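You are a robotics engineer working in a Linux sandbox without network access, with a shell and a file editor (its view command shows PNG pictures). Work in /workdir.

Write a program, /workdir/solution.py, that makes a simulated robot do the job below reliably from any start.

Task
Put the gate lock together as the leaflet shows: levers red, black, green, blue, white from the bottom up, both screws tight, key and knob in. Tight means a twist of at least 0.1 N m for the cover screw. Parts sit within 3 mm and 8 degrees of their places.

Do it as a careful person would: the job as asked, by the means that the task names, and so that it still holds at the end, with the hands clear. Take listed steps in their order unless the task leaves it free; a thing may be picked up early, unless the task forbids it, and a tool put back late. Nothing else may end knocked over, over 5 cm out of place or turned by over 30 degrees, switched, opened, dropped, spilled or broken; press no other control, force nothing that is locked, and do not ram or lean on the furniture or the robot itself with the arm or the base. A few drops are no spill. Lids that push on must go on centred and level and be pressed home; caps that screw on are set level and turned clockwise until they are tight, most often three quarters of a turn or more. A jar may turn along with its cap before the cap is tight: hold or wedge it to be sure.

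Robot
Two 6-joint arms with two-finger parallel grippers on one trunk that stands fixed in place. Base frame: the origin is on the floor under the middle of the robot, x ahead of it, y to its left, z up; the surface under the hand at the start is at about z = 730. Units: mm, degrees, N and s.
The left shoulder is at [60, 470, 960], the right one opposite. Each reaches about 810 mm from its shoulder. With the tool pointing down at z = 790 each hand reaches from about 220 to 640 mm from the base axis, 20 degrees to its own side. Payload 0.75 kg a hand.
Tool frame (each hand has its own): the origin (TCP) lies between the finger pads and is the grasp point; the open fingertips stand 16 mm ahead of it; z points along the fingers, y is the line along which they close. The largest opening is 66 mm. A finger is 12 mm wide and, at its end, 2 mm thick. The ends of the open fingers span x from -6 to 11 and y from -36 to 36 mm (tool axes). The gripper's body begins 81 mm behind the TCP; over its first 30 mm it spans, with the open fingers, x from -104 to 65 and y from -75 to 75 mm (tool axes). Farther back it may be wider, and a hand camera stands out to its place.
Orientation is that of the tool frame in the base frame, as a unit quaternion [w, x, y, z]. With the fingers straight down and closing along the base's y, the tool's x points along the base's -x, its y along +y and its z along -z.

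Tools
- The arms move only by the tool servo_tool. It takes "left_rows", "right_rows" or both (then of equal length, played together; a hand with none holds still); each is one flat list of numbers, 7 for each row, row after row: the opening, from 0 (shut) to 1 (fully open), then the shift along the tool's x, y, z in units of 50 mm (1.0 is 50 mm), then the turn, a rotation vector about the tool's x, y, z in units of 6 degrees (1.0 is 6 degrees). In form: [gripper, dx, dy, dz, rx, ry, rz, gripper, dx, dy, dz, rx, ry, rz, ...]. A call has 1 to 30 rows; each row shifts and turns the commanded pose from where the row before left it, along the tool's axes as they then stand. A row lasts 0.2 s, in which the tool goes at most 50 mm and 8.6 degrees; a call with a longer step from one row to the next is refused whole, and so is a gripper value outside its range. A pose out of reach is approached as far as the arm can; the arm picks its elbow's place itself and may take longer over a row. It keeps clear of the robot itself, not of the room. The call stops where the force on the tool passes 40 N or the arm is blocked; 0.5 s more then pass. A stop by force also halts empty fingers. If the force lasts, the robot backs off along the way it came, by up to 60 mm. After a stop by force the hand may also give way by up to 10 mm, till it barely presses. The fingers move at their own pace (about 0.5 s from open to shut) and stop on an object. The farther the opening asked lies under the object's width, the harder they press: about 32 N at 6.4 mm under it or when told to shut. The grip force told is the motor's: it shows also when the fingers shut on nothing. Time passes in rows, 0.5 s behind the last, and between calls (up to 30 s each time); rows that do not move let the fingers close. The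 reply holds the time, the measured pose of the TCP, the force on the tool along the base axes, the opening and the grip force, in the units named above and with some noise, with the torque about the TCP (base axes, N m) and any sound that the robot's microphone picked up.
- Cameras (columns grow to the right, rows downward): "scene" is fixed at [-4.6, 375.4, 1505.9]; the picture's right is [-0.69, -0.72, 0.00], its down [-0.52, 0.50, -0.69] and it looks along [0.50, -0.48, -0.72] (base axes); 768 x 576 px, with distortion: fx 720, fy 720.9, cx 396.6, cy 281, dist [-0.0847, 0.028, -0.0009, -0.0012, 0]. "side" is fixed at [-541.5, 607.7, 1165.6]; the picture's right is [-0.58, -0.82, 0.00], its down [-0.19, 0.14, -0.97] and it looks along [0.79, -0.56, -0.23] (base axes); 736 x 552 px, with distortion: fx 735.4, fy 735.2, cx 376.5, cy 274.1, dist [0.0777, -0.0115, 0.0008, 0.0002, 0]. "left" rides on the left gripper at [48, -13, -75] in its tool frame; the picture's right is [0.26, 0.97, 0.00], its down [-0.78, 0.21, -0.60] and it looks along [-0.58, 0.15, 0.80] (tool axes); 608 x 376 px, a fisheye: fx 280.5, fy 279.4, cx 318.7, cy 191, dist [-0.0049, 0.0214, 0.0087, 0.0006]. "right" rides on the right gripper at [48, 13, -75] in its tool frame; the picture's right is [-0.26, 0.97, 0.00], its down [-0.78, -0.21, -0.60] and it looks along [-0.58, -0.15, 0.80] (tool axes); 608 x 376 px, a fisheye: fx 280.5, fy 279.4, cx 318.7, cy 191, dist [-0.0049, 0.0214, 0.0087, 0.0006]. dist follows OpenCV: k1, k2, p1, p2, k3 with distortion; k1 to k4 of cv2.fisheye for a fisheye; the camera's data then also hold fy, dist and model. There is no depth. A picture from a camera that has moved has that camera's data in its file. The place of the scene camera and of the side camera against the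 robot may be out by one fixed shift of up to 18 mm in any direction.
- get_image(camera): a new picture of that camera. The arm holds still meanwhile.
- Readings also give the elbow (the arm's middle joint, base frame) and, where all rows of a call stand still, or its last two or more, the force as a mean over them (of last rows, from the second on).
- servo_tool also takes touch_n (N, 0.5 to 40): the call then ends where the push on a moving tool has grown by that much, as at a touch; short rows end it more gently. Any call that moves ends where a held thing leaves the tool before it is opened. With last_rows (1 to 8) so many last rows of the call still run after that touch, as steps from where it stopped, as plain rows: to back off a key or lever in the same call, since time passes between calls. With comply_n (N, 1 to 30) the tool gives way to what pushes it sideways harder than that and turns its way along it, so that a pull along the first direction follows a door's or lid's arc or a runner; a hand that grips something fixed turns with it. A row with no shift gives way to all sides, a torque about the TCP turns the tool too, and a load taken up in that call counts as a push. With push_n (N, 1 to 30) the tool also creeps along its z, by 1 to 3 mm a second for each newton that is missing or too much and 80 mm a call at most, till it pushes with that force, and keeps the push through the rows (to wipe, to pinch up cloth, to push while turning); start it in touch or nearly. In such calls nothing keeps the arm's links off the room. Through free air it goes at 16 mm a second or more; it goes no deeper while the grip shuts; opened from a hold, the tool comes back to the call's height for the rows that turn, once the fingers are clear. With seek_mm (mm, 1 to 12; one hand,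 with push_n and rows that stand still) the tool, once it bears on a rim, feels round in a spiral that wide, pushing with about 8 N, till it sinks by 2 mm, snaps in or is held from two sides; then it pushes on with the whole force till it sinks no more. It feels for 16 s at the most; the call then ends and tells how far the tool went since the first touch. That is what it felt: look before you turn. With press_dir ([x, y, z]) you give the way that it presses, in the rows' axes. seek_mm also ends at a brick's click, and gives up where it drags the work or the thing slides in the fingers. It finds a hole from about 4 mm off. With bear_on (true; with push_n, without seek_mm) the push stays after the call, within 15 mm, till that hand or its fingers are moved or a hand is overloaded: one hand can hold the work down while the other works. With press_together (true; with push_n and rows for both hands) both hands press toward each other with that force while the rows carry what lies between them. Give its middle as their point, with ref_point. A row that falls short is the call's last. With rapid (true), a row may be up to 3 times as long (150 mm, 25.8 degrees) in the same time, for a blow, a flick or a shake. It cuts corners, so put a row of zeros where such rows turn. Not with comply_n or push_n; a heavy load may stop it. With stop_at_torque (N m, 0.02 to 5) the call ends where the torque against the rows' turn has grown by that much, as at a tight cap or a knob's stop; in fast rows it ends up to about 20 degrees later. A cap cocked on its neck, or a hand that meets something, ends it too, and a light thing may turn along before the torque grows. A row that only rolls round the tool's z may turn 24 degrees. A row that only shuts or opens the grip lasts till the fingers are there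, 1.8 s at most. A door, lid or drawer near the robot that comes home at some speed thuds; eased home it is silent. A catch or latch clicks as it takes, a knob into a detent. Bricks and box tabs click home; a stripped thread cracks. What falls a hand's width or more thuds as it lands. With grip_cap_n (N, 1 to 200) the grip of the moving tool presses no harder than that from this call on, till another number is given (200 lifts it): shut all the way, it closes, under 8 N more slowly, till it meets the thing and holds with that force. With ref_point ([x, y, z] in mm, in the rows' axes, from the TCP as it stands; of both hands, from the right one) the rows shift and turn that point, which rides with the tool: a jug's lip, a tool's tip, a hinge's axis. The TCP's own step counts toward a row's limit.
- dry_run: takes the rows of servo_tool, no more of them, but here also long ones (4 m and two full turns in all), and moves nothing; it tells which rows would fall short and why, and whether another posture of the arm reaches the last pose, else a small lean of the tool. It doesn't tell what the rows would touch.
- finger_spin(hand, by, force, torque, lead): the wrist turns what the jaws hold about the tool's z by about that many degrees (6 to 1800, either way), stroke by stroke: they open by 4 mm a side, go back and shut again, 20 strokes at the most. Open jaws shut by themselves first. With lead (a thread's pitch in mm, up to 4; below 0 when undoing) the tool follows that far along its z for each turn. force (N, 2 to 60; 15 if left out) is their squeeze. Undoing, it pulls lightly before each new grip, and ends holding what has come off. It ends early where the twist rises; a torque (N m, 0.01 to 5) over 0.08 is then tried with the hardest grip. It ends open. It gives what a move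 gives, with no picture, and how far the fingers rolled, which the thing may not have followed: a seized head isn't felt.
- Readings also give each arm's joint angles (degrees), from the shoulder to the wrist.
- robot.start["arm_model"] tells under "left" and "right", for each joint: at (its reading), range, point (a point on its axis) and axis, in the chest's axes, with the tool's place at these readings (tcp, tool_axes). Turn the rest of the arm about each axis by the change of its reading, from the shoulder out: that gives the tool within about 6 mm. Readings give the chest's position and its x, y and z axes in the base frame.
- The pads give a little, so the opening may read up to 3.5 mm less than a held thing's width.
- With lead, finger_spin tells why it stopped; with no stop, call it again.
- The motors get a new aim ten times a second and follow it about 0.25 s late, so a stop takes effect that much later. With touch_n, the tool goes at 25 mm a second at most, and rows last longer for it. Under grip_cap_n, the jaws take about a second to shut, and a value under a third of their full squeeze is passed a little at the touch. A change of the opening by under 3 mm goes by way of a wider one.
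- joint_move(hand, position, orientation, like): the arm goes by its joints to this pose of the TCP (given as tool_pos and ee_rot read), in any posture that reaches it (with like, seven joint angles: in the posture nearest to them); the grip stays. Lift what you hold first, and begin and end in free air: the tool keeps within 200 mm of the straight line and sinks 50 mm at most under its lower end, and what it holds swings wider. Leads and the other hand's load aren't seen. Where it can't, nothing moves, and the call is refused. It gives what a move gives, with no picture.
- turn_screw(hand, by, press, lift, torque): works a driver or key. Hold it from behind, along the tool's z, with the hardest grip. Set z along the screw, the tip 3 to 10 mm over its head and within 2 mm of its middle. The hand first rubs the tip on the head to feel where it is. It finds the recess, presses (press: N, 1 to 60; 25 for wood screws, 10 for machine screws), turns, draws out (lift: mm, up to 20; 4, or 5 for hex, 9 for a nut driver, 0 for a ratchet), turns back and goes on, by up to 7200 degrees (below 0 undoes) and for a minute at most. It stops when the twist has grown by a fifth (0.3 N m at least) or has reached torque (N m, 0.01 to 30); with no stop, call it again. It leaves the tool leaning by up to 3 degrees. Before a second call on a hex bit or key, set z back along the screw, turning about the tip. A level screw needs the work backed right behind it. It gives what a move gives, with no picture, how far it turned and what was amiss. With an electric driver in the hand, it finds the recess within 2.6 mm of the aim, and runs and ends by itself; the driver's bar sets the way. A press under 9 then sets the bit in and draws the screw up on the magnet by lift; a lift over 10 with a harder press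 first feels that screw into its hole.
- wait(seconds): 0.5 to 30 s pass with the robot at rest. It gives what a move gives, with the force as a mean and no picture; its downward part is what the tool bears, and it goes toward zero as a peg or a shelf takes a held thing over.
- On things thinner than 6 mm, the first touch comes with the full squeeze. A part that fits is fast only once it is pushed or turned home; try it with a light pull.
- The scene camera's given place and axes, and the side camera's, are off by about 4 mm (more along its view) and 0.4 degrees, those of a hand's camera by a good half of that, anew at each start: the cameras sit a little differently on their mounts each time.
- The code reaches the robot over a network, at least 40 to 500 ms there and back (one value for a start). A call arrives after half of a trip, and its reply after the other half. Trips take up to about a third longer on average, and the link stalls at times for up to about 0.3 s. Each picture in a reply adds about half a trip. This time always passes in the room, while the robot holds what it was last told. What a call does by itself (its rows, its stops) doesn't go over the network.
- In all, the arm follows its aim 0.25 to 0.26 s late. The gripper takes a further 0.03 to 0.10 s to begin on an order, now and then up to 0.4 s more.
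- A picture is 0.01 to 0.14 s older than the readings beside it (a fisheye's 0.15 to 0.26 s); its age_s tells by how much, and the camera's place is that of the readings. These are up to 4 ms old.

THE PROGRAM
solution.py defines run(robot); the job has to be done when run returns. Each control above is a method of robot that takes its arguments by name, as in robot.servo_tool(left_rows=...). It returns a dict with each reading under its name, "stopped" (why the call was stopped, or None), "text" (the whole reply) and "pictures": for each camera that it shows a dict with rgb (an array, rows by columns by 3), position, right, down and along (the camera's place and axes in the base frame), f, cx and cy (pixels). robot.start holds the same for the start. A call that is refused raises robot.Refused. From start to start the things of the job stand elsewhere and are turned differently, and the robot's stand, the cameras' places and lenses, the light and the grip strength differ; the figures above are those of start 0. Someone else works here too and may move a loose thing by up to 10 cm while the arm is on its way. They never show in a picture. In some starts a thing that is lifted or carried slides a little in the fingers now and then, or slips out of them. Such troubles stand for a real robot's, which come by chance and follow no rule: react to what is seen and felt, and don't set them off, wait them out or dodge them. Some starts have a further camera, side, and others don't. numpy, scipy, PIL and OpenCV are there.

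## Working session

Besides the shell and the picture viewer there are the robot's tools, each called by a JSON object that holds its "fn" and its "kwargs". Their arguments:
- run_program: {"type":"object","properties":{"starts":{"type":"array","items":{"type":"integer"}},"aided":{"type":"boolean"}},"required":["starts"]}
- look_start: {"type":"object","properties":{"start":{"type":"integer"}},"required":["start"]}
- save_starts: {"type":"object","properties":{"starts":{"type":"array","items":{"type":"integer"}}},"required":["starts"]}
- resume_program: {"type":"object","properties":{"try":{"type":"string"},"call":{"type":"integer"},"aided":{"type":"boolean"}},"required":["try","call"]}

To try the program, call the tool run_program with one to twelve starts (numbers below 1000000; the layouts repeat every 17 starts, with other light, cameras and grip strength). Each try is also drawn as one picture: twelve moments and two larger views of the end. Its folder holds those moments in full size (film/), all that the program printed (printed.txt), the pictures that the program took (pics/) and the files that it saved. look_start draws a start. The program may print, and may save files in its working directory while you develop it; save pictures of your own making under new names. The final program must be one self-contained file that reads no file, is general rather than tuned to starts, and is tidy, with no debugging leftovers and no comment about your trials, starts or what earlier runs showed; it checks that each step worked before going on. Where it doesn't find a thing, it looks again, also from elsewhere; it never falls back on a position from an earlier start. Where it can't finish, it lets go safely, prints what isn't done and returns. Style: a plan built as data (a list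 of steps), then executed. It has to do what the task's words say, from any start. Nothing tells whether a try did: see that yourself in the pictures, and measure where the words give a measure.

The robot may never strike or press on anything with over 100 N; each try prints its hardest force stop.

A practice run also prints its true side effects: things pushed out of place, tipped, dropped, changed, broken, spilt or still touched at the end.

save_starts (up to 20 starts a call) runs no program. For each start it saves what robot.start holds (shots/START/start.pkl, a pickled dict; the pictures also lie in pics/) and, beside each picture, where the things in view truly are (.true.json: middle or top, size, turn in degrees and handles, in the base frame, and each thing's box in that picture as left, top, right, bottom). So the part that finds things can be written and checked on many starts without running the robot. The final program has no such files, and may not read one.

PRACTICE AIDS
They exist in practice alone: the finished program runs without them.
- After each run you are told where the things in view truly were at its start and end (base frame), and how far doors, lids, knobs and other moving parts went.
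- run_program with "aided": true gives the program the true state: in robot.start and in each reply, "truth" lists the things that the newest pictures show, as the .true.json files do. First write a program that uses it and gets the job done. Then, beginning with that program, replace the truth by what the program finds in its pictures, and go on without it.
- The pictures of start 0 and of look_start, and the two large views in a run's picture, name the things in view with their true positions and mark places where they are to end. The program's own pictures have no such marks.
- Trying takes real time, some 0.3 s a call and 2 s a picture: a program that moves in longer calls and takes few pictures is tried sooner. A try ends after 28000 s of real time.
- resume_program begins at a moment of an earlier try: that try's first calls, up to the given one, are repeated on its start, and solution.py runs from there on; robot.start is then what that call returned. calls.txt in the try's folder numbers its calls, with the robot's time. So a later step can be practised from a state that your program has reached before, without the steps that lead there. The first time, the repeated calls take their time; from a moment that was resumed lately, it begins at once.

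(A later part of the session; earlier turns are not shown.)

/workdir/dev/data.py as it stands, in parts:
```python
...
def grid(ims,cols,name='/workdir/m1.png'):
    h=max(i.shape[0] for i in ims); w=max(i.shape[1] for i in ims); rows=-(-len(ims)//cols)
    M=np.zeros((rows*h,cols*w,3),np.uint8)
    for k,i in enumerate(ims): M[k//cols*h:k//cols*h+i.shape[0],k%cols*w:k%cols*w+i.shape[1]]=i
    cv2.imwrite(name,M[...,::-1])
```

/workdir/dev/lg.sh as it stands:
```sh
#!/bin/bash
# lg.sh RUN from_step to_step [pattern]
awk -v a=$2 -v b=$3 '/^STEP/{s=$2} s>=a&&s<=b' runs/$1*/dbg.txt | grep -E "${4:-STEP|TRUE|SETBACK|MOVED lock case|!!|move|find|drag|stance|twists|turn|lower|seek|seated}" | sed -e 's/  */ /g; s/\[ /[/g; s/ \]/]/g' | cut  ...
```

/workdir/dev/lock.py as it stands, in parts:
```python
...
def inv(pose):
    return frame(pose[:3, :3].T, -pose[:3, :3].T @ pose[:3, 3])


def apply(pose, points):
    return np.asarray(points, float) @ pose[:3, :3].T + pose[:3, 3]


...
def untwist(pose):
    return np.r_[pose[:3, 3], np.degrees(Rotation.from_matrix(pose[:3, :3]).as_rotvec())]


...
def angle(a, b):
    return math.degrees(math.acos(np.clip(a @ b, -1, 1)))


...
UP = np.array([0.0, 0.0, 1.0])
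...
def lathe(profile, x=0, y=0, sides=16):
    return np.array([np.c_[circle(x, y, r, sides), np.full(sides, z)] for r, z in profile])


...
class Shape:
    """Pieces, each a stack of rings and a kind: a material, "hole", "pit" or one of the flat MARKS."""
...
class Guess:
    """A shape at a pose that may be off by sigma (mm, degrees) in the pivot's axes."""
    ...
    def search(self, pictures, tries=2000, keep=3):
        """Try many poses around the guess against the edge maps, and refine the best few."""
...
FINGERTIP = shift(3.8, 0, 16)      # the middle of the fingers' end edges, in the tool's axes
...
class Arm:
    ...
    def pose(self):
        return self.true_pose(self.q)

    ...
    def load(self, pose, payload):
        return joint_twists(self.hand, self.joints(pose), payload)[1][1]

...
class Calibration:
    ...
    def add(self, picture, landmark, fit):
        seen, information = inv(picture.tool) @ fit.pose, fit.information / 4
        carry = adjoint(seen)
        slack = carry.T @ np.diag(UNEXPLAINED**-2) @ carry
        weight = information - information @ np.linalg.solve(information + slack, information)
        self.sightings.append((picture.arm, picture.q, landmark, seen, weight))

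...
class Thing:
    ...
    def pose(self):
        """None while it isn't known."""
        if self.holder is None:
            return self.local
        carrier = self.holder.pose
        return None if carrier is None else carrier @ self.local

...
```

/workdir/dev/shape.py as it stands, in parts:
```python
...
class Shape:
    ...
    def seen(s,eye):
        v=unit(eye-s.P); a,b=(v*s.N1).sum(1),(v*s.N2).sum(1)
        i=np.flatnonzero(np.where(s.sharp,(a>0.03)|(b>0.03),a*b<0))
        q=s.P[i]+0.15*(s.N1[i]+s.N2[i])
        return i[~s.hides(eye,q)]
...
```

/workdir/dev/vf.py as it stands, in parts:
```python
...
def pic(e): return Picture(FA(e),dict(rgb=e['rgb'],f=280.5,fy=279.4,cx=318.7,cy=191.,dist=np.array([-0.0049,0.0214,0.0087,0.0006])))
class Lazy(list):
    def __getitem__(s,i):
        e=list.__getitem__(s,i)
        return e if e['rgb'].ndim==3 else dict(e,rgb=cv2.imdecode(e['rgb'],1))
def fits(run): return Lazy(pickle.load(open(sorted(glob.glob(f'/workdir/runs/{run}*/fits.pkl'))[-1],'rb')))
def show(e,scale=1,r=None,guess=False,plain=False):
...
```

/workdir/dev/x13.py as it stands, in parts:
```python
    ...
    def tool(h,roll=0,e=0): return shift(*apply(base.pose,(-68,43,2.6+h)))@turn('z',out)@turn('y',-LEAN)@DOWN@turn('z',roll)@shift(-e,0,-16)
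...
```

```bash
cd /workdir; cat runs/045_start34/printed.txt | tail -20; cat runs/045_start41/printed.txt | tail -20; grep STEP runs/045_start34/dbg.txt; dev/lg.sh 045_start41 14 14 "." | head -120
```

```text
put the follower in: the follower isn't in its place
put the follower in: the follower isn't where it was
put the follower in: the follower isn't where it was
put the follower in: the follower isn't where it was
put the follower in: the follower isn't where it was
FAILED 9 from call 265
tighten the second screw: the cover isn't where it was
tighten the second screw: stopped in row 2 (right hand): the held thing left the tool; the commanded pose is now the measured one
tighten the second screw: stopped in row 2 (right hand): the held thing left the tool; the commanded pose is now the measured one
tighten the second screw: the cover isn't where it was
tighten the second screw: the cover isn't where it was
FAILED 15 from call 695
end 1018 1596.3
cpu 168
put the latch in: the latch isn't in its place
put the latch in: the latch isn't where it was
put the latch in: the hands can't get at the latch
put the latch in: the hands can't get at the latch
put the latch in: the hands can't get at the latch
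FAILED 8 from call 236
put the second screw in: the second screw won't go in
put the second screw in: the second screw won't go in
tighten the second screw: the cover isn't where it was
tighten the second screw: the second screw doesn't come tight
tighten the second screw: the cover isn't where it was
tighten the second screw: the second screw doesn't come tight
tighten the second screw: the cover isn't where it was
FAILED 15 from call 705
end 1281 1752.8
cpu 203
STEP 0 find the parts call 0 t 0.0
STEP 1 put the bolt in call 20 t 34.2
STEP 2 put the ring in call 49 t 78.5
STEP 3 put the red lever in call 76 t 120.6
STEP 4 put the black lever in call 110 t 173.3
STEP 5 put the green lever in call 140 t 220.3
STEP 6 put the blue lever in call 190 t 301.3
STEP 7 put the white lever in call 214 t 341.9
STEP 8 put the latch in call 238 t 376.4
STEP 9 put the follower in call 265 t 418.4
STEP 10 draw the case nearer call 347 t 586.0
STEP 11 put the cover in call 358 t 605.5
STEP 12 put the first screw in call 383 t 643.6
STEP 13 tighten the first screw call 410 t 684.6
STEP 14 put the second screw in call 670 t 1079.5
STEP 15 tighten the second screw call 695 t 1117.1
STEP 14 put the second screw in call 555 t 841.5
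 move left lean 42 w 11 cost 5.6 True [450.28 119.64 730.] [388.64 -170.67 748.79]
 #243 c558 SCREW 0.68/96 [1.33 0.66 -0.11 -0.03 -0.12 -0.22]
 #244 c558 SCREW 0.68/96 [1.39 0.67 -0.14 -0.03 -0.13 -0.43]
 approach 5 [0.4 -0.26 1.04] [-0.12 -0.19 -0.07]
 lower [-0.23 0.85 -0.75] [-2. 0.8 0.8]
 reach [-0.23 0.85 -0.75]
 grip left 0 -> 9.6 32.9
 #245 c566 SCREW 0.58/84 [-1.12 -0.41 0.06 0.58 -0.58 -0.45]
 #246 c566 SCREW 0.69/96 [-2.63 0.2 2.66 1.65 -1.77 -0.5]
 move left lean 41 w 11 cost 1.6 True [450.87 118.54 775.35] [388.64 -170.67 748.79]
 #247 c568 SCREW 0.63/93 [-1.23 -0.18 0.43 0.63 -0.53 -0.38]
 #248 c568 SCREW 0.74/104 [-2.83 0.48 3.5 2.87 -0.66 -0.02]
 #249 c568 COVER 0.69/478 [-0.05 -0.01 1.34 0.22 0.08 -0.19]
 #250 c568 COVER 0.69/476 [-0.05 0.03 1.32 0.21 0.06 -0.21]
 aim [-0.5 -0.01 35.87 -3.05 -2.8 15.23]
 approach 15 [2.82 1.34 0.77] [-0.07 -0.09 -0.3]
 #251 c570 SCREW 0.57/83 [-1.37 -0.15 1.21 0.57 0.63 -0.35]
 #252 c570 SCREW 0.84/115 [-3.65 0.76 5.55 2.87 1. -0.44]
 #253 c570 COVER 0.68/550 [0.07 -0.36 0.3 0.05 0.14 0.23]
 #254 c570 COVER 0.68/550 [0.07 -0.35 0.31 0.05 0.14 0.23]
 aim [3.09 5.04 24.42 -3.88 -1.01 13.5]
 approach 5 [0.75 -0.52 3.2] [-0.1 -0.39 -0.]
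 lineup [2.24 0.63 0.73] [-2.3 4.4 1.4] [-64. 62. 49. 5. 27. -7.]
 lower [2.54 -0.38 11.89] [-1.8 5.7 4.9]
 grope 1.2 False 11.9 [3.08 -1.54 11.84] [4.6 -5.9 -1.3]
 lower [1.68 -1.94 11.95] [1.9 -3.6 -1.2]
 grope 2.0 False 11.9 [2.1 -1.45 11.84] [3.8 -5.4 -1.9]
 lower [2.17 -1.96 11.75] [1.2 -3.6 3.9]
 grope 2.8 False 11.8 [1.38 -0.7 11.86] [4.4 -6.9 -0.9]
 lower [1.57 -1.13 11.77] [-0.5 1.5 4.7]
 approach 15 [1.43 0.68 -0.07] [-0.06 0.26 0.28]
 #255 c583 SCREW 0.81/110 [-0.19 0.2 0.39 0.26 0.37 -0.01]
 #256 c583 SCREW 0.85/114 [-0.81 0.4 1.59 0.49 1.46 0.01]
 #257 c583 COVER 0.66/592 [-0.24 0.04 0.12 0.02 0.04 -0.05]
 #258 c583 COVER 0.66/593 [-0.25 0.04 0.11 0.02 0.03 -0.04]
 aim [-0.76 2.2 25.3 -2.03 -1.45 14.79]
 approach 5 [1.01 -0.27 0.07] [-0.09 -0.26 -0.38]
 approach 5 [0.36 -0.48 -0.16] [-0.13 0.16 0.07]
 lineup [0.6 -0.55 0.62] [-0.9 2.5 1.7] [-64. 62. 49. 6. 27. -8.]
 lower [1.21 -2.54 11.4] [1.5 -2.2 8.3]
 grope 1.2 False 11.4 [-0.05 -1.21 11.67] [2.6 -3.2 -1.5]
 lower [0.05 -1.61 11.57] [-1.4 2.7 2.9]
 grope 2.0 False 11.6 [-0.1 -2.08 11.88] [3.1 -6.5 -0.6]
 lower [-0.1 -2.56 11.58] [-0.5 2. 3.9]
 grope 2.8 False 11.6 [-0.28 -1.36 11.59] [3.8 -6.2 -1.]
 lower [-0.37 -1.58 11.49] [-2.4 3.4 4.6]
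 approach 15 [0.35 0.05 -2.33] [-0.05 0.08 0.41]
 #259 c599 SCREW 0.75/105 [-0.15 0.21 -0.53 -0.19 3.74 0.49]
 #260 c599 SCREW 0.80/112 [-0.63 0.29 0.17 0.21 5.59 1.07]
 #261 c599 COVER 0.67/613 [0.26 -0.09 0.16 0. -0.01 0.03]
 #262 c599 COVER 0.67/616 [0.25 -0.09 0.16 0. -0.01 0.03]
 aim [-2.75 0.49 24.16 -1.45 1.34 14.81]
 approach 5 [0.19 0.98 1.19] [0.17 -0.15 -0.17]
 lineup [0.79 -0.69 1.53] [-2.1 4.2 1.8] [-64. 60. 54. 6. 20. -9.]
 lower [0.88 -1.51 12.19] [-0.4 2.9 4.2]
 grope 1.2 False 12.2 [0.18 -1.77 12.26] [3.3 -6.2 -0.9]
 lower [0.19 -2.16 12.07] [0.2 -0.9 4.1]
 grope 2.0 False 12.1 [0.22 -3.06 12.35] [2.6 -6.2 -1.2]
 lower [0.14 -2.91 12.28] [1.1 -2.7 2.2]
 grope 2.8 False 12.3 [-1.25 -2.12 12.47] [2.2 -4.2 -2.3]
 lower [-0.82 -2.24 12.28] [0.1 -0.3 3.9]
 approach 15 [-0.45 -1.02 -0.01] [0.13 -0.17 0.17]
 #263 c612 SCREW 0.80/112 [-0.15 0.04 0.18 0.07 0.7 0.33]
 #264 c612 SCREW 0.80/111 [-0.38 0.14 0.59 0.72 1.31 1.08]
 #265 c612 COVER 0.69/617 [0.15 -0.03 -0.1 0.02 -0.02 -0.02]
 #266 c612 COVER 0.67/601 [0.11 -0.18 0.01 -0. 0.03 -0.05]
 aim [0.05 0.21 25.3 -1.85 -1.48 14.64]
 approach 5 [-0.59 -0.18 0.19] [0.07 0.09 -0.27]
 lineup [1.25 -0.29 1.58] [-2. 5.1 2.2] [-64. 60. 55. 7. 19. -10.]
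 lower [1.51 -1.2 12.55] [-2.4 2.6 5.1]
 grope 1.2 False 12.5 [0.03 -0.92 12.44] [2.3 -4.7 -2.1]
 lower [-0.08 -1.42 12.26] [-0.4 1.5 4.7]
 grope 2.0 False 12.3 [0.41 -1.33 12.43] [2.7 -6.1 -1.4]
 lower [0.24 -1.63 12.44] [-0.1 1.5 3.6]
 grope 2.8 False 12.4 [-0.32 -1.59 12.46] [2.7 -5.8 -1.2]
 lower [0.51 -1.21 12.46] [-0.8 2.3 3.9]
 SETBACK 623 the second screw won't go in
 move left lean 47 w 11 cost 1.1 True [391.1 -172.13 820.6] [388.56 -171.08 749.87]
 #267 c626 SCREW 0.73/103 [-0.16 0.04 0.28 -0.01 0.92 0.37]
 #268 c626 SCREW 0.74/104 [-0.46 0.14 0.82 0.43 1.51 0.9]
 #269 c626 COVER 0.67/489 [-0.41 -0.19 -0.02 -0.05 -0.02 -0.2]
 #270 c626 COVER 0.67/490 [-0.4 -0.18 -0.03 -0.05 -0.02 -0.19]
 aim [-1.5 -0.06 39.97 -2.6 -2.65 15.18]
 approach 15 [0.24 1.12 -0.51] [0.17 0.01 -0.07]
 #271 c628 SCREW 0.80/113 [-0.13 0.05 0.2 -0.02 0.53 0.43]
 #272 c628 SCREW 0.81/112 [-0.36 0.14 0.61 0.62 1.08 1.23]
 #273 c628 COVER 0.64/596 [0.85 -0.28 0.48 0.18 0.03 0.28]
 #274 c628 COVER 0.64/596 [0.85 -0.29 0.49 0.17 0.03 0.28]
 aim [-1.44 0.97 24.66 -1.76 -2.63 14.71]
 approach 5 [-0.41 -0.72 -0.77] [-0.03 -0.07 -0.26]
 lineup [0.97 -1.04 1.15] [-2. 4.8 0.1] [-64. 60. 54. 8. 19. -11.]
 lower [0.88 -1.9 11.81] [-1.1 1. 3.8]
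 grope 1.2 False 11.8 [0.66 -1.57 11.93] [1. -4.8 -2.]
 lower [0.58 -1.88 11.81] [-2.7 5.5 5.9]
 grope 2.0 False 11.8 [1.32 -2.04 11.82] [3.1 -5.8 -2.4]
 lower [0.97 -2.01 11.81] [0.3 -0.4 5.3]
 grope 2.8 False 11.8 [0.9 -1.78 11.91] [2.4 -6.1 -1.3]
 lower [0.9 -2.16 11.83] [-1.4 2. 3.1]
 approach 15 [-0.56 -1.04 -1.04] [0. 0.04 0.3]
 #275 c641 SCREW 0.77/109 [-0.11 0.07 0.11 -0.03 0.58 0.4]
 #276 c641 SCREW 0.77/108 [-0.3 0.16 0.44 0.64 1.04 1.21]
 #277 c641 COVER 0.65/584 [-0.54 0.42 -0.25 -0.14 0.06 -0.09]
 #278 c641 COVER 0.65/587 [-0.51 0.45 -0.27 -0.14 0.06 -0.1]
 aim [0.66 0.17 24.95 -1.68 -2.08 15.07]
 approach 5 [0.77 0.65 0.15] [-0.09 0.04 -0.19]
 approach 5 [-0.3 0.37 0.56] [0.12 0.04 -0.05]
 lineup [-0. -0.21 1.5] [-2.1 4.5 3.] [-64. 60. 55. 6. 19. -10.]
 lower [1.57 -3.05 12.26] [-0.8 2. 2.4]
 grope 1.2 False 12.3 [0.15 -0.15 12.2] [3.1 -5.5 -0.5]
 lower [0.12 -0.99 12.29] [-2.4 4.6 4.5]
 grope 2.0 False 12.3 [0.16 -0.64 12.39] [2. -5.8 -1.]
 lower [0.51 -1.05 12.3] [-1.7 0.2 2.]
 grope 2.8 False 12.3 [-0.13 -1.46 12.29] [3. -6.4 -1.4]
 lower [-0.44 -1.4 12.29] [-0.4 2.3 4.4]
 approach 15 [0.17 1.5 -1.65] [-0.07 0.03 0.16]
 #279 c657 SCREW 0.76/107 [-0.16 0.1 0.26 0.11 1.19 0.34]
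 #280 c657 SCREW 0.79/109 [-0.52 0.23 0.88 0.88 1.99 1.18]
 #281 c657 COVER 0.64/608 [-0.07 -0.3 0.05 -0.02 -0.01 -0.04]
 #282 c657 COVER 0.64/610 [-0.06 -0.28 0.05 -0.02 -0.01 -0.05]
```

```bash
cd /workdir/dev; export OMP_NUM_THREADS=1; python3 vf.py 045_start41 245p,245,252,264p,264,280 6 50
```

```text
(no output)
```

View /workdir/m1.png

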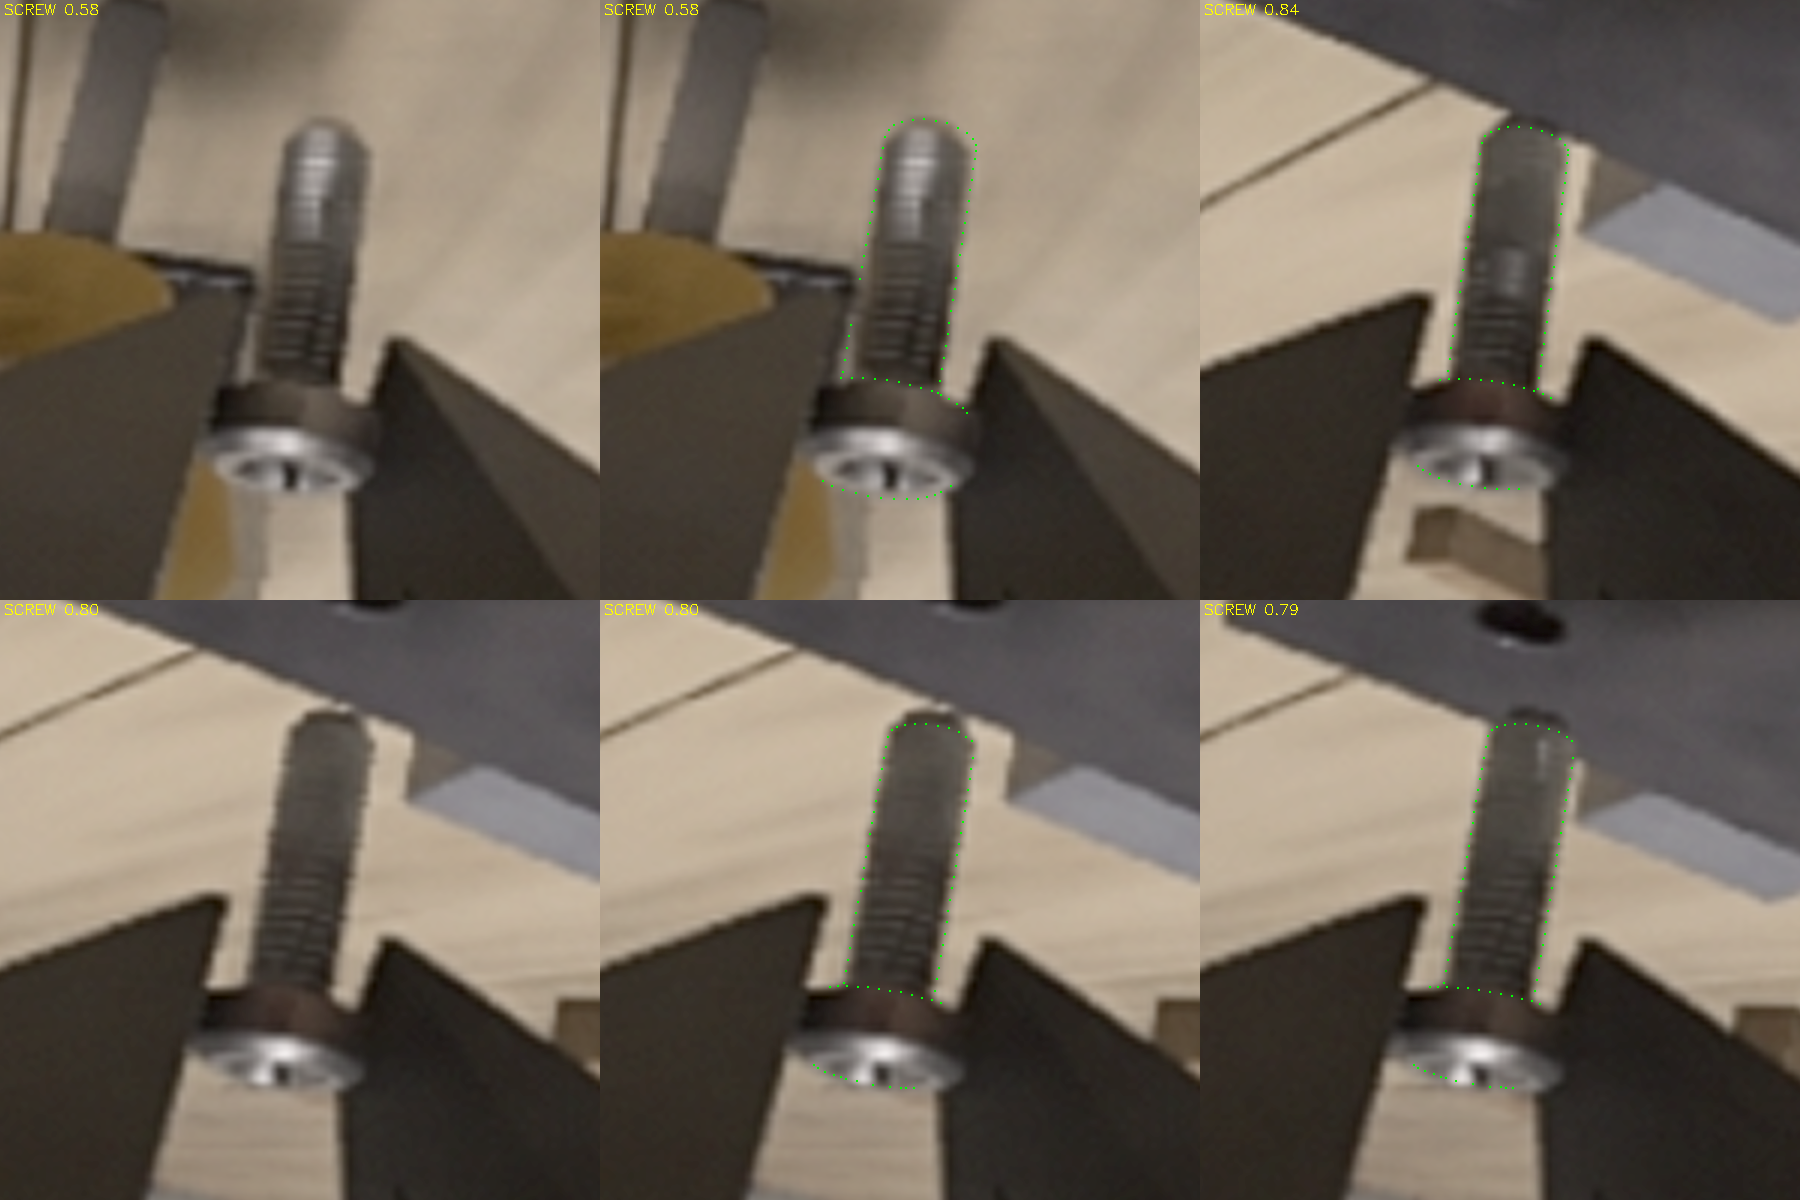

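```bash
cd /workdir/dev; export OMP_NUM_THREADS=1; cat > sc1.py <<'E'
from vf import *
import glob
E_=[]
for f in sorted(glob.glob('/workdir/runs/04[0-5]*/fits.pkl')):
    L=Lazy(pickle.load(open(f,'rb'))); seen=set(); n=0
    for i in range(len(L)):
        e=list.__getitem__(L,i)
        if e['name']=='SCREW' and e['call'] not in seen and e['width']<12 and tuple(np.round(e['sigma'],1))==(1,.4,1,1,2,1):
            seen.add(e['call']); loc=inv(e['tool'])@e['guess']
            E_.append((f.split('/')[3],i,L[i])); 
            print(f.split('/')[3],i,e['call'],round(e['score'],2),untwist(inv(e['pivot'])@e['fit']@inv(e['guess'])@e['pivot']).round(1),'lean',round(angle(loc[:3,2],-UP)),apply(inv(FINGERTIP)@loc,(0,0,21)).round(1))
pickle.dump(E_,open('screws.pkl','wb'))
E
python3 sc1.py
```

```text
043_start18 213 401 0.79 [-1.7  0.2  1.2 -1.7 -1.6  0.5] lean 14 [ 0.3 -0.  -3.3]
043_start18 215 403 0.82 [ 0.1  0.  -0.3  0.2 -0.3 -0. ] lean 14 [-2.4  0.3  0.2]
043_start18 219 405 0.77 [ 0.   0.1  0.1  0.1 -0.5 -0.1] lean 14 [-2.4  0.3  0.2]
043_start18 223 414 0.68 [ 0.   0.  -0.2  0.6  2.  -0.2] lean 14 [-2.4  0.3  0.2]
043_start18 263 593 0.68 [-1.5  0.2 -0.  -1.6 -2.   0.5] lean 21 [ 1.2 -0.  -2. ]
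043_start18 265 595 0.6 [-0.2 -0.2  0.5 -0.2  0.1  0.1] lean 22 [-2.8 -0.6  4.7]
043_start18 269 597 0.63 [-0.3 -0.2  0.7  0.   0.4 -0. ] lean 22 [-2.8 -0.6  4.7]
043_start18 273 606 0.43 [-0.6 -0.6 -0.8  1.9  0.7 -0.5] lean 22 [-2.8 -0.6  4.7]
043_start18 277 617 0.53 [ 0.1 -0.1 -0.6  0.7  2.2 -0.6] lean 35 [-1.8 -0.6  1.1]
043_start18 281 625 0.53 [-0.3 -0.1 -0.4  0.2  5.6 -0.2] lean 35 [-1.8 -0.6  1.1]
043_start18 285 636 0.45 [ 0.5  0.1  0.5 -0.1 -1.1 -0. ] lean 22 [-6.  -1.  -4.2]
045_start34 186 392 0.57 [-0.4 -0.2  0.6  0.2 -2.8 -0.2] lean 21 [ 0.8 -0.  -2.6]
045_start34 188 394 0.78 [-0.2 -0.1  0.2 -0.2 -0.1 -0.1] lean 20 [-1.7 -0.5  3.4]
045_start34 192 396 0.7 [-0.   0.  -0.4  0.2  1.1 -0.2] lean 20 [-1.7 -0.5  3.4]
045_start34 240 679 0.7 [-0.5 -0.5  0.7  1.5 -1.5 -0.2] lean 7 [ 0.6 -0.  -2.1]
045_start34 242 681 0.57 [-0.4 -0.5  0.6  2.  -1.3 -0.3] lean 7 [ 0.6  0.  -2.1]
045_start34 246 683 0.66 [-0.2 -0.4 -0.   1.9 -0.9 -0.2] lean 7 [ 0.6 -0.  -2.1]
045_start41 207 406 0.78 [ 0.1 -0.4  0.3  1.6 -1.8 -0.5] lean 14 [-0.1 -0.  -3.6]
045_start41 209 408 0.68 [-0.  -0.4  0.9  1.4 -1.5 -0.4] lean 14 [-0.1  0.  -3.6]
045_start41 213 410 0.62 [-0.1 -0.5  0.9  1.7 -1.5 -0.5] lean 14 [-0.1  0.  -3.6]
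045_start41 245 566 0.58 [-1.1 -0.4  0.1  0.6 -0.6 -0.4] lean 42 [-0.9 -0.  -3. ]
045_start41 247 568 0.63 [-1.2 -0.2  0.4  0.6 -0.5 -0.4] lean 42 [-0.9  0.  -3. ]
045_start41 251 570 0.57 [-1.4 -0.2  1.2  0.6  0.6 -0.3] lean 42 [-0.9  0.  -3. ]
045_start41 255 583 0.81 [-0.2  0.2  0.4  0.3  0.4 -0. ] lean 43 [-4.6  0.9  2.5]
045_start41 259 599 0.75 [-0.2  0.2 -0.5 -0.2  3.7  0.5] lean 43 [-4.6  0.9  2.5]
045_start41 263 612 0.8 [-0.2  0.   0.2  0.1  0.7  0.3] lean 47 [-4.6  1.1  2.3]
045_start41 267 626 0.73 [-0.2  0.   0.3 -0.   0.9  0.4] lean 47 [-4.6  1.1  2.3]
045_start41 271 628 0.8 [-0.1  0.   0.2 -0.   0.5  0.4] lean 47 [-4.6  1.1  2.3]
045_start41 275 641 0.77 [-0.1  0.1  0.1 -0.   0.6  0.4] lean 47 [-4.6  1.1  2.3]
045_start41 279 657 0.76 [-0.2  0.1  0.3  0.1  1.2  0.3] lean 47 [-4.6  1.1  2.3]
045_start41 283 670 0.76 [-0.2  0.1  0.4 -0.2  1.   0.5] lean 47 [-4.6  1.1  2.3]
045_start41 287 687 0.74 [-0.2  0.2  0.1 -0.1  0.8  0.4] lean 47 [-4.6  1.1  2.3]
045_start41 291 689 0.76 [-0.2  0.2  0.3 -0.2  0.5  0.6] lean 47 [-4.6  1.1  2.3]
```

```bash
cd /workdir/dev; export OMP_NUM_THREADS=1; cat > sc2.py <<'E'
from vf import *
E_=pickle.load(open('screws.pkl','rb'))
first={}
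use=[]
groups={('043_start18',213):[213,215,219],('043_start18',263):[263,265,269],('045_start34',186):[186,188,192],('045_start34',240):[240,242,246],('045_start41',207):[207,209,213],('045_start41',245):[245,247,251]}
D={(r,i):e for r,i,e in E_}
for (r,i0),ids in groups.items():
    loc=inv(D[r,i0]['tool'])@D[r,i0]['guess']
    for i in ids: use.append((D[r,i],pic(D[r,i]),loc))
def model(r=2.7,rt=2.1,ch=0.8,z0=0,zh=19.5,R=5.4,zc=22,top=24):
    return Shape([(lathe([(rt,z0),(r,z0+ch),(r,zh)],sides=12),'steel'),(lathe([(R,zh),(R,zc),(R-.35,zc+1),(R-1.1,top-.3),(3,top)]),'steel')],0.8)
def ev(sh,sig=(0.7,0.4,0.7,1,2,1)):
    out=[]
    for e,p,loc in use:
        g=Guess(sh,p.tool@loc,p.tool@FINGERTIP,sig,[]); f=g.search([p],tries=500,keep=2)
        out.append([f.score,f.support,*untwist(inv(g.pivot)@f.pose@inv(g.pose)@g.pivot)])
    return np.array(out)
if __name__=='__main__':
  for kw in [dict(r=3,rt=2.99),dict(r=2.85),dict(r=2.75),dict(r=2.65),dict(r=2.55),dict(r=2.75,z0=-0.5),dict(r=2.75,z0=0.5),dict(r=2.75,zh=19),dict(r=2.75,zh=20),dict(r=2.75,rt=1.6,ch=1.1)]:
    o=ev(model(**kw)); w=ev(model(**kw),(4,0.5,4,2,10,2)); print(kw,o.mean(0).round(2),'| wide',w.mean(0).round(2),w[:,[2,4]].std(0).round(1))
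E
python3 sc2.py
```

```text
{'r': 3, 'rt': 2.99} [ 0.61 74.17 -0.64 -0.19  0.15  0.16 -1.63 -0.05] | wide [ 0.75 86.41 -2.   -0.1   3.15  0.68 -0.84 -0.31] [1.1 1.9]
{'r': 2.85} [ 0.68 84.13 -0.47 -0.11  0.08  0.22 -0.08 -0.13] | wide [ 0.75 90.37 -1.25 -0.07  1.85  0.59  0.85 -0.3 ] [1.  1.8]
{'r': 2.75} [ 0.68 85.28 -0.4  -0.08 -0.03  0.24  0.18 -0.17] | wide [ 0.73 88.88 -1.04 -0.09  1.37  0.53  0.11 -0.24] [1.  1.8]
{'r': 2.65} [ 0.65 80.19 -0.33 -0.08 -0.1   0.16  0.52 -0.14] | wide [ 0.7  84.51 -0.69 -0.11  0.73  0.38  0.98 -0.29] [0.9 1.8]
{'r': 2.55} [ 0.61 74.52 -0.33 -0.1  -0.1   0.07  0.62 -0.07] | wide [ 0.65 78.7  -0.77 -0.15  0.54  0.74  0.93 -0.42] [1.1 2.6]
{'r': 2.75, 'z0': -0.5} [ 0.68 84.14 -0.48 -0.09 -0.01  0.25 -0.67 -0.16] | wide [ 0.72 88.52 -1.09 -0.09  1.39  0.56 -0.08 -0.26] [0.9 1.6]
{'r': 2.75, 'z0': 0.5} [ 0.68 84.74 -0.3  -0.07 -0.02  0.25  0.93 -0.18] | wide [ 0.74 91.   -0.76 -0.07  1.02  0.49  1.92 -0.28] [0.9 1.7]
{'r': 2.75, 'zh': 19} [ 0.64 79.82 -0.53 -0.08 -0.1   0.26  0.76 -0.19] | wide [ 0.72 86.45 -1.57 -0.15  2.22  0.43  2.38 -0.27] [0.9 1.6]
{'r': 2.75, 'zh': 20} [ 0.7  87.64 -0.2  -0.05 -0.06  0.33 -0.72 -0.18] | wide [ 0.73 92.13 -0.36 -0.02  0.33  0.53 -0.58 -0.28] [0.9 1.7]
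{'r': 2.75, 'rt': 1.6, 'ch': 1.1} [ 0.69 85.13 -0.34 -0.08 -0.05  0.22  0.72 -0.17] | wide [ 0.73 89.92 -0.85 -0.07  1.15  0.47  1.59 -0.28] [0.9 1.7]
```

```bash
cd /workdir/dev; export OMP_NUM_THREADS=1; cat > sc3.py <<'E'
from sc2 import *
for kw in [dict(r=2.75,zh=20,z0=0.3),dict(r=2.75,zh=20.3,z0=0.3),dict(r=2.75,zh=20,z0=0,rt=1.9,ch=1),dict(r=2.8,zh=20,z0=0,rt=1.7,ch=1.2),dict(r=2.8,zh=20,z0=0,rt=1.7,ch=1.2,top=23.6),dict(r=2.8,zh=20,z0=0,rt=1.7,ch=1.2,top=24.4,zc=22.4),dict(r=2.8,zh=20,z0=0,rt=1.7,ch=1.2,R=5.2),dict(r=2.8,zh=20,z0=0,rt=1.7,ch=1.2,R=5.6)]:
    o=ev(model(**kw)); w=ev(model(**kw),(4,0.5,4,2,10,2)); print(kw,o.mean(0).round(2),'| wide',w.mean(0).round(2),w[:,[2,4]].std(0).round(1))
sh=model(r=2.8,zh=20,z0=0,rt=1.7,ch=1.2); lock.SCREW=sh; ims=[]
for e,p,loc in use[::3]+use[2::3]:
    g=Guess(sh,p.tool@loc,p.tool@FINGERTIP,(1,.4,1,1,2,1),[]); f=g.search([p])
    ims.append(show(dict(e,fit=f.pose,score=f.score),5,45))
grid(ims,4)
E
python3 sc3.py
```

```text
{'r': 2.75, 'zh': 20, 'z0': 0.3} [ 0.7  87.86 -0.14 -0.05 -0.08  0.32 -0.24 -0.18] | wide [ 0.74 92.94 -0.23 -0.01  0.12  0.53 -0.08 -0.28] [0.9 1.8]
{'r': 2.75, 'zh': 20.3, 'z0': 0.3} [ 0.69 86.96 -0.03 -0.03 -0.09  0.35 -0.79 -0.18] | wide [ 0.73 92.88 -0.07 -0.03 -0.09  0.6  -1.83 -0.21] [0.9 1.9]
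{'r': 2.75, 'zh': 20, 'z0': 0, 'rt': 1.9, 'ch': 1} [ 0.7  88.2  -0.16 -0.05 -0.08  0.32 -0.41 -0.18] | wide [ 0.74 92.95 -0.27 -0.02  0.2   0.51 -0.24 -0.28] [0.9 1.8]
{'r': 2.8, 'zh': 20, 'z0': 0, 'rt': 1.7, 'ch': 1.2} [ 0.7  87.86 -0.17 -0.05 -0.02  0.34 -0.22 -0.18] | wide [ 0.75 92.98 -0.42 -0.04  0.44  0.57 -0.86 -0.26] [1. 2.]
{'r': 2.8, 'zh': 20, 'z0': 0, 'rt': 1.7, 'ch': 1.2, 'top': 23.6} [  0.66 103.19  -0.22  -0.07  -0.     0.23  -0.23  -0.16] | wide [  0.69 107.41  -0.87  -0.19   1.22   0.34   1.24  -0.13] [1.2 2.7]
{'r': 2.8, 'zh': 20, 'z0': 0, 'rt': 1.7, 'ch': 1.2, 'top': 24.4, 'zc': 22.4} [ 0.69 85.21 -0.18 -0.08  0.17  0.24 -0.25 -0.15] | wide [ 0.75 91.88 -0.83 -0.07  1.7   0.55  0.61 -0.29] [0.9 1.8]
{'r': 2.8, 'zh': 20, 'z0': 0, 'rt': 1.7, 'ch': 1.2, 'R': 5.2} [ 0.67 85.5  -0.08 -0.03 -0.04  0.4  -0.57 -0.19] | wide [ 0.73 96.09  0.22  0.03 -0.74  0.6  -0.88 -0.26] [1.  2.1]
{'r': 2.8, 'zh': 20, 'z0': 0, 'rt': 1.7, 'ch': 1.2, 'R': 5.6} [ 0.69 85.23 -0.26 -0.1   0.1   0.19  0.15 -0.15] | wide [ 0.75 90.66 -0.92 -0.1   1.6   0.51  0.98 -0.27] [0.9 1.7]
```

View /workdir/m1.png

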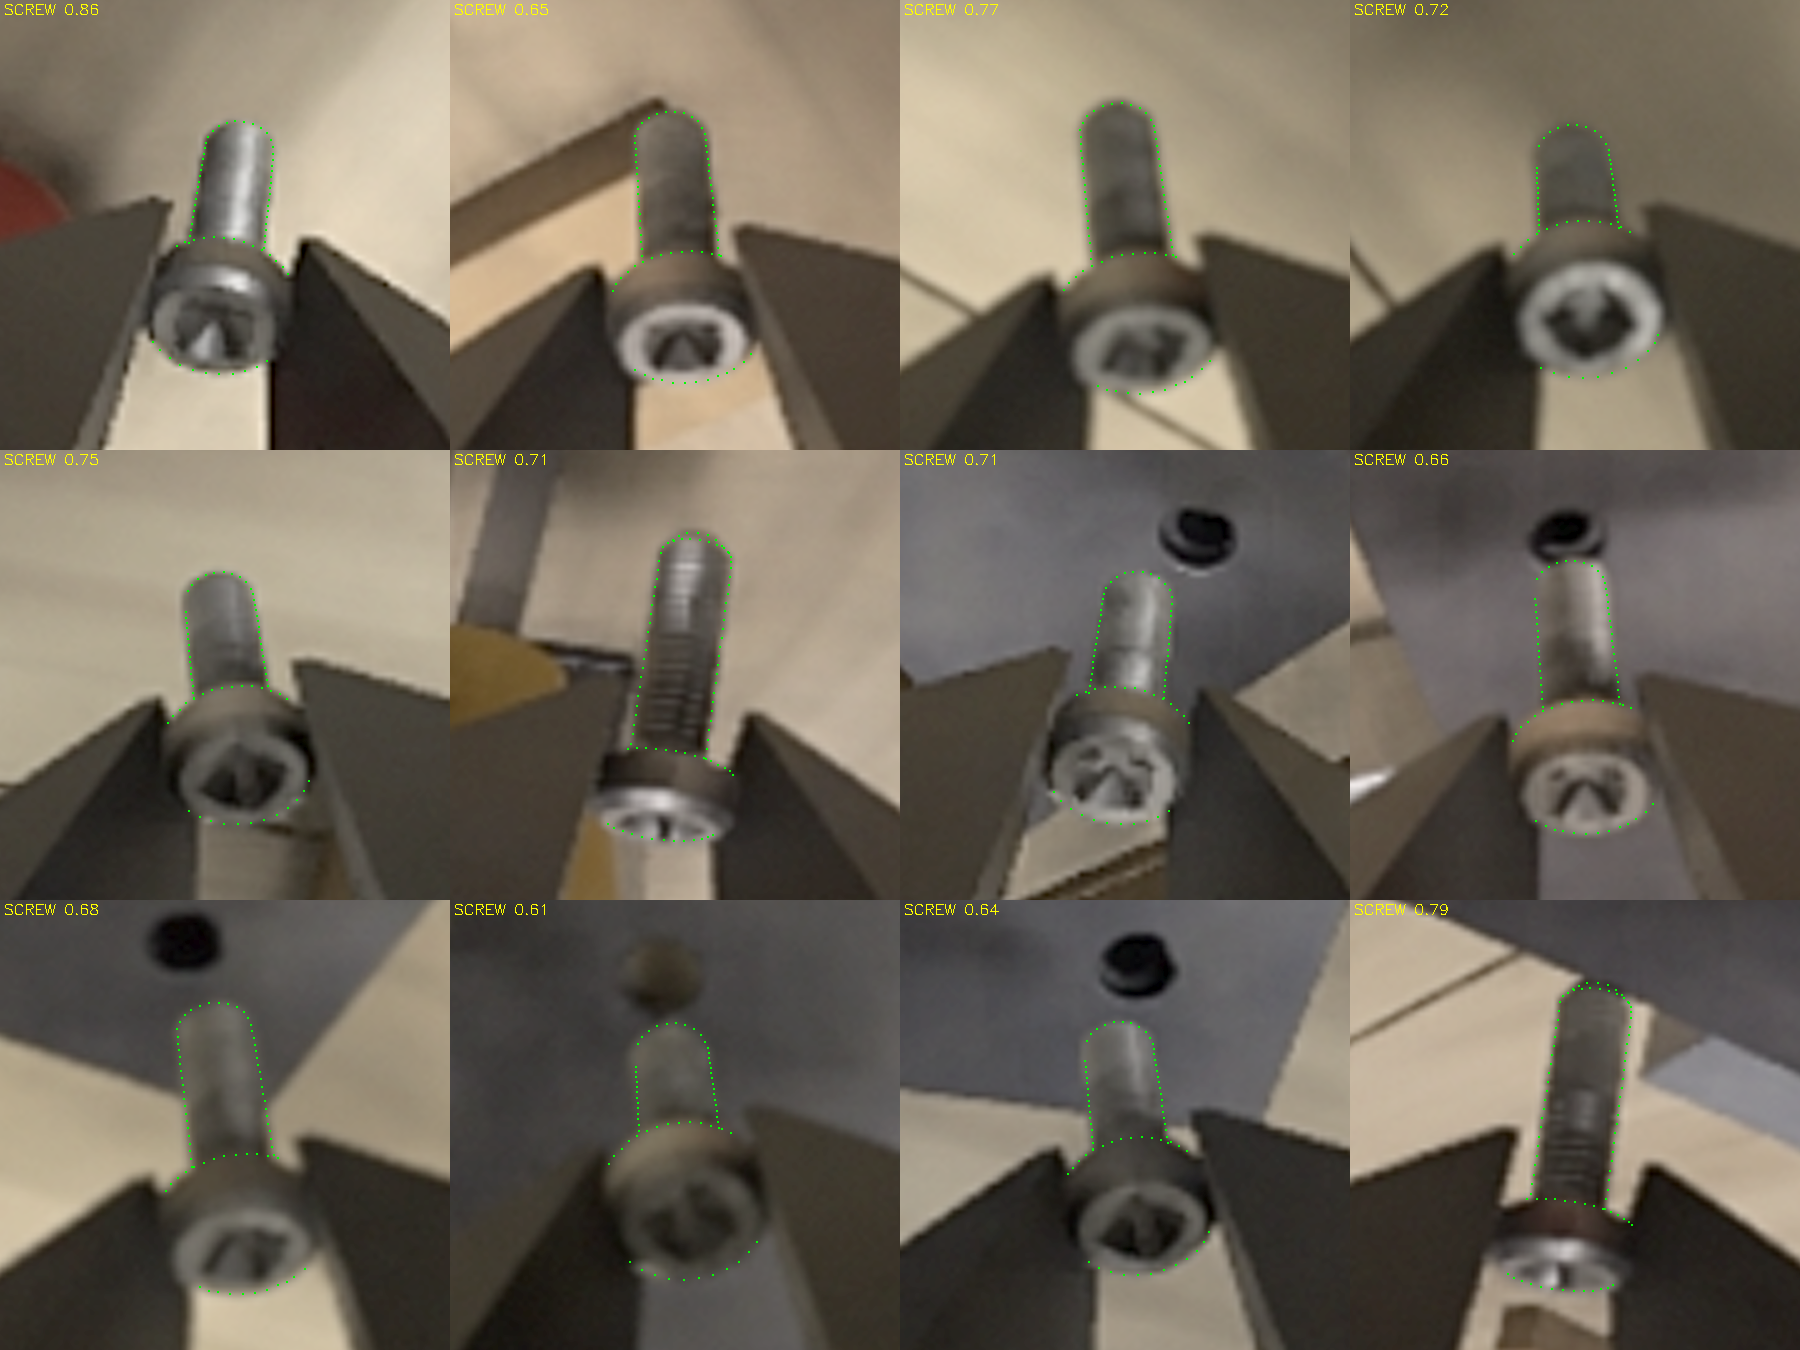

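```bash
cd /workdir; grep -l "finger_spin\|turn_screw" dev/*.py; grep -h "finger_spin" runs/*/dbg.txt runs/*/printed.txt 2>/dev/null | cut -c1-330 | head -12; dev/lg.sh 045_start34 13 13 "twist|grip|lower|COVER|SETBACK|stance|roll" | awk '/roll/{printf "%s/%s ",$3,$4; next} /COVER/{if(n++%2==0)printf "[%s] ",$4; next} /grip/{if($3==0)printf "g%s ",$5; next} /lower/{printf "low %s %s %s ",$2,$3,$4; next} {print}' | cut -c1-420
```

```text
dev/x13.py
  !! finger_spin 125 the grip shut on nothing ['fingers rolled: 151.0', 'strokes: 3', 'stopped: the grip shut on nothing']
  !! finger_spin 127 the jaws are shut, and hold nothing ['fingers rolled: 0.0', 'strokes: 0', 'stopped: the jaws are shut, and hold nothing']
  !! finger_spin 129 the jaws are shut, and hold nothing ['fingers rolled: 0.0', 'strokes: 0', 'stopped: the jaws are shut, and hold nothing']
  !! finger_spin 125 None ['fingers rolled: 450.0', 'strokes: 5']
  !! finger_spin 127 the grip shut on nothing ['fingers rolled: 60.0', 'strokes: 1', 'stopped: the grip shut on nothing']
  !! finger_spin 653 None ['fingers rolled: 45.0', 'strokes: 1']
 stance right 2 593
[0.53/550] low [1.21 0.67 3.24] g9.8 [0.54/574] low [1.18 0.64 1.46] g9.7 [0.54/580] low [1.12 0.23 1.84] g9.7 [0.54/538] low [1.02 1.34 2.12] g9.8 [0.53/517] low [0.22 0.48 0.57] g9.5 [0.48/485] low [-0.16 -0.31 0.69] g9.6 [0.54/542] low [-0.91 0.4 -0.07] g9.9 [0.65/593] low [1. 0.65 2.54] g9.7 -0.003/0.4 0.033/0.2 0.04/0.2 0.01/0.5 0.018/0.3 0.112/1.0  twist 0.065 63 [-1.4 -3.1 0.4] [([443.0, -133.0, 748.0], -85.0)
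[0.68/530] low [1.05 0.31 2.84] g9.6 0.1/0.7 0.079/0.7 0.069/0.5 0.121/1.0 0.07/0.8 0.072/0.5  twist 0.095 64 [-0.3 -4.2 8.6] [([442.0, -133.0, 748.0], -85.0), ([479.0, -61.0, 755.0], 140.0)]
[0.67/489] low [0.61 1.34 2.9] g9.7 0.103/1.2 0.069/0.8 0.035/0.7 0.13/1.0 0.058/0.7 0.131/1.1  twist 0.095 63 [-0.8 -4. 7.1] [([442.0, -133.0, 748.0], -85.0), ([478.0, -61.0, 755.0], 136.0)]
[0.68/514] low [1.44 0.88 3.06] g9.5 0.114/0.9 0.053/0.4 0.034/0.5 0.121/1.0 0.083/1.0 0.131/0.9  twist 0.107 63 [-2.9 -4.9 6.4] [([442.0, -133.0, 748.0], -85.0), ([478.0, -61.0, 755.0], 135.0)]
[0.68/475] low [0.72 0.5 2.99] g9.7 0.132/1.0 0.087/1.0 0.08/0.8 0.109/1.0 0.13/1.1 0.051/0.8  twist 0.119 64 [-1.7 -4. 8.7] [([442.0, -133.0, 748.0], -85.0), ([478.0, -61.0, 755.0], 134.0)]
[0.67/537] low [0.69 0.31 2.87] g9.4 0.089/1.1 0.09/0.7 0.093/0.8 0.13/1.0 0.09/0.9 0.018/0.6  twist 0.112 64 [-3.7 -6.6 6.1] [([441.0, -133.0, 748.0], -84.0), ([478.0, -61.0, 755.0], 133.0)]
[0.66/531] low [1.67 0.1 2.62] g9.0 0.124/1.3 0.108/1.3 0.083/1.2 0.059/0.9 0.118/1.3 0.091/0.9  twist 0.116 64 [-1.3 -3.4 9.1] [([441.0, -132.0, 748.0], -84.0), ([477.0, -60.0, 755.0], 132.0)]
[0.66/522] low [1.6 1. 3.07] g9.2 0.135/1.2 0.117/1.1 0.138/0.8 0.038/0.8 0.129/1.1 0.016/0.7  twist 0.128 64 [0.8 -3.3 11.5] [([441.0, -132.0, 748.0], -84.0), ([477.0, -60.0, 755.0], 128.0)]
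[0.66/527] low [0.98 0.49 2.91] g8.9 0.143/1.2 0.063/0.7 0.083/0.8 0.043/0.7 0.148/1.2 0.062/0.9  twist 0.105 64 [-0.9 -4.1 8.2] [([441.0, -132.0, 748.0], -84.0), ([477.0, -60.0, 755.0], 127.0)]
[0.66/504] low [1.33 0.76 3.] g9.2 0.139/1.5 0.142/1.3 0.052/1.0 0.069/0.9 0.153/1.5 0.061/1.0  twist 0.14 63 [-1. -4.1 6.7] [([441.0, -132.0, 748.0], -84.0), ([477.0, -60.0, 755.0], 126.0)]
[0.66/509] low [0.32 0.47 2.89] g9.2 0.152/1.1 0.093/0.7 0.084/0.6 0.069/0.7 0.17/1.1 0.07/0.7  twist 0.122 64 [-5.1 -7. 6.5] [([441.0, -132.0, 748.0], -84.0), ([477.0, -60.0, 755.0], 125.0)]
[0.66/512] low [0.92 1.31 2.68] g9.2 0.154/1.4 0.135/1.3 0.093/1.2 0.049/0.9 0.148/1.3 0.091/1.1  twist 0.144 63 [-0.8 -4. 8.8] [([441.0, -132.0, 748.0], -84.0), ([477.0, -60.0, 755.0], 124.0)]
```

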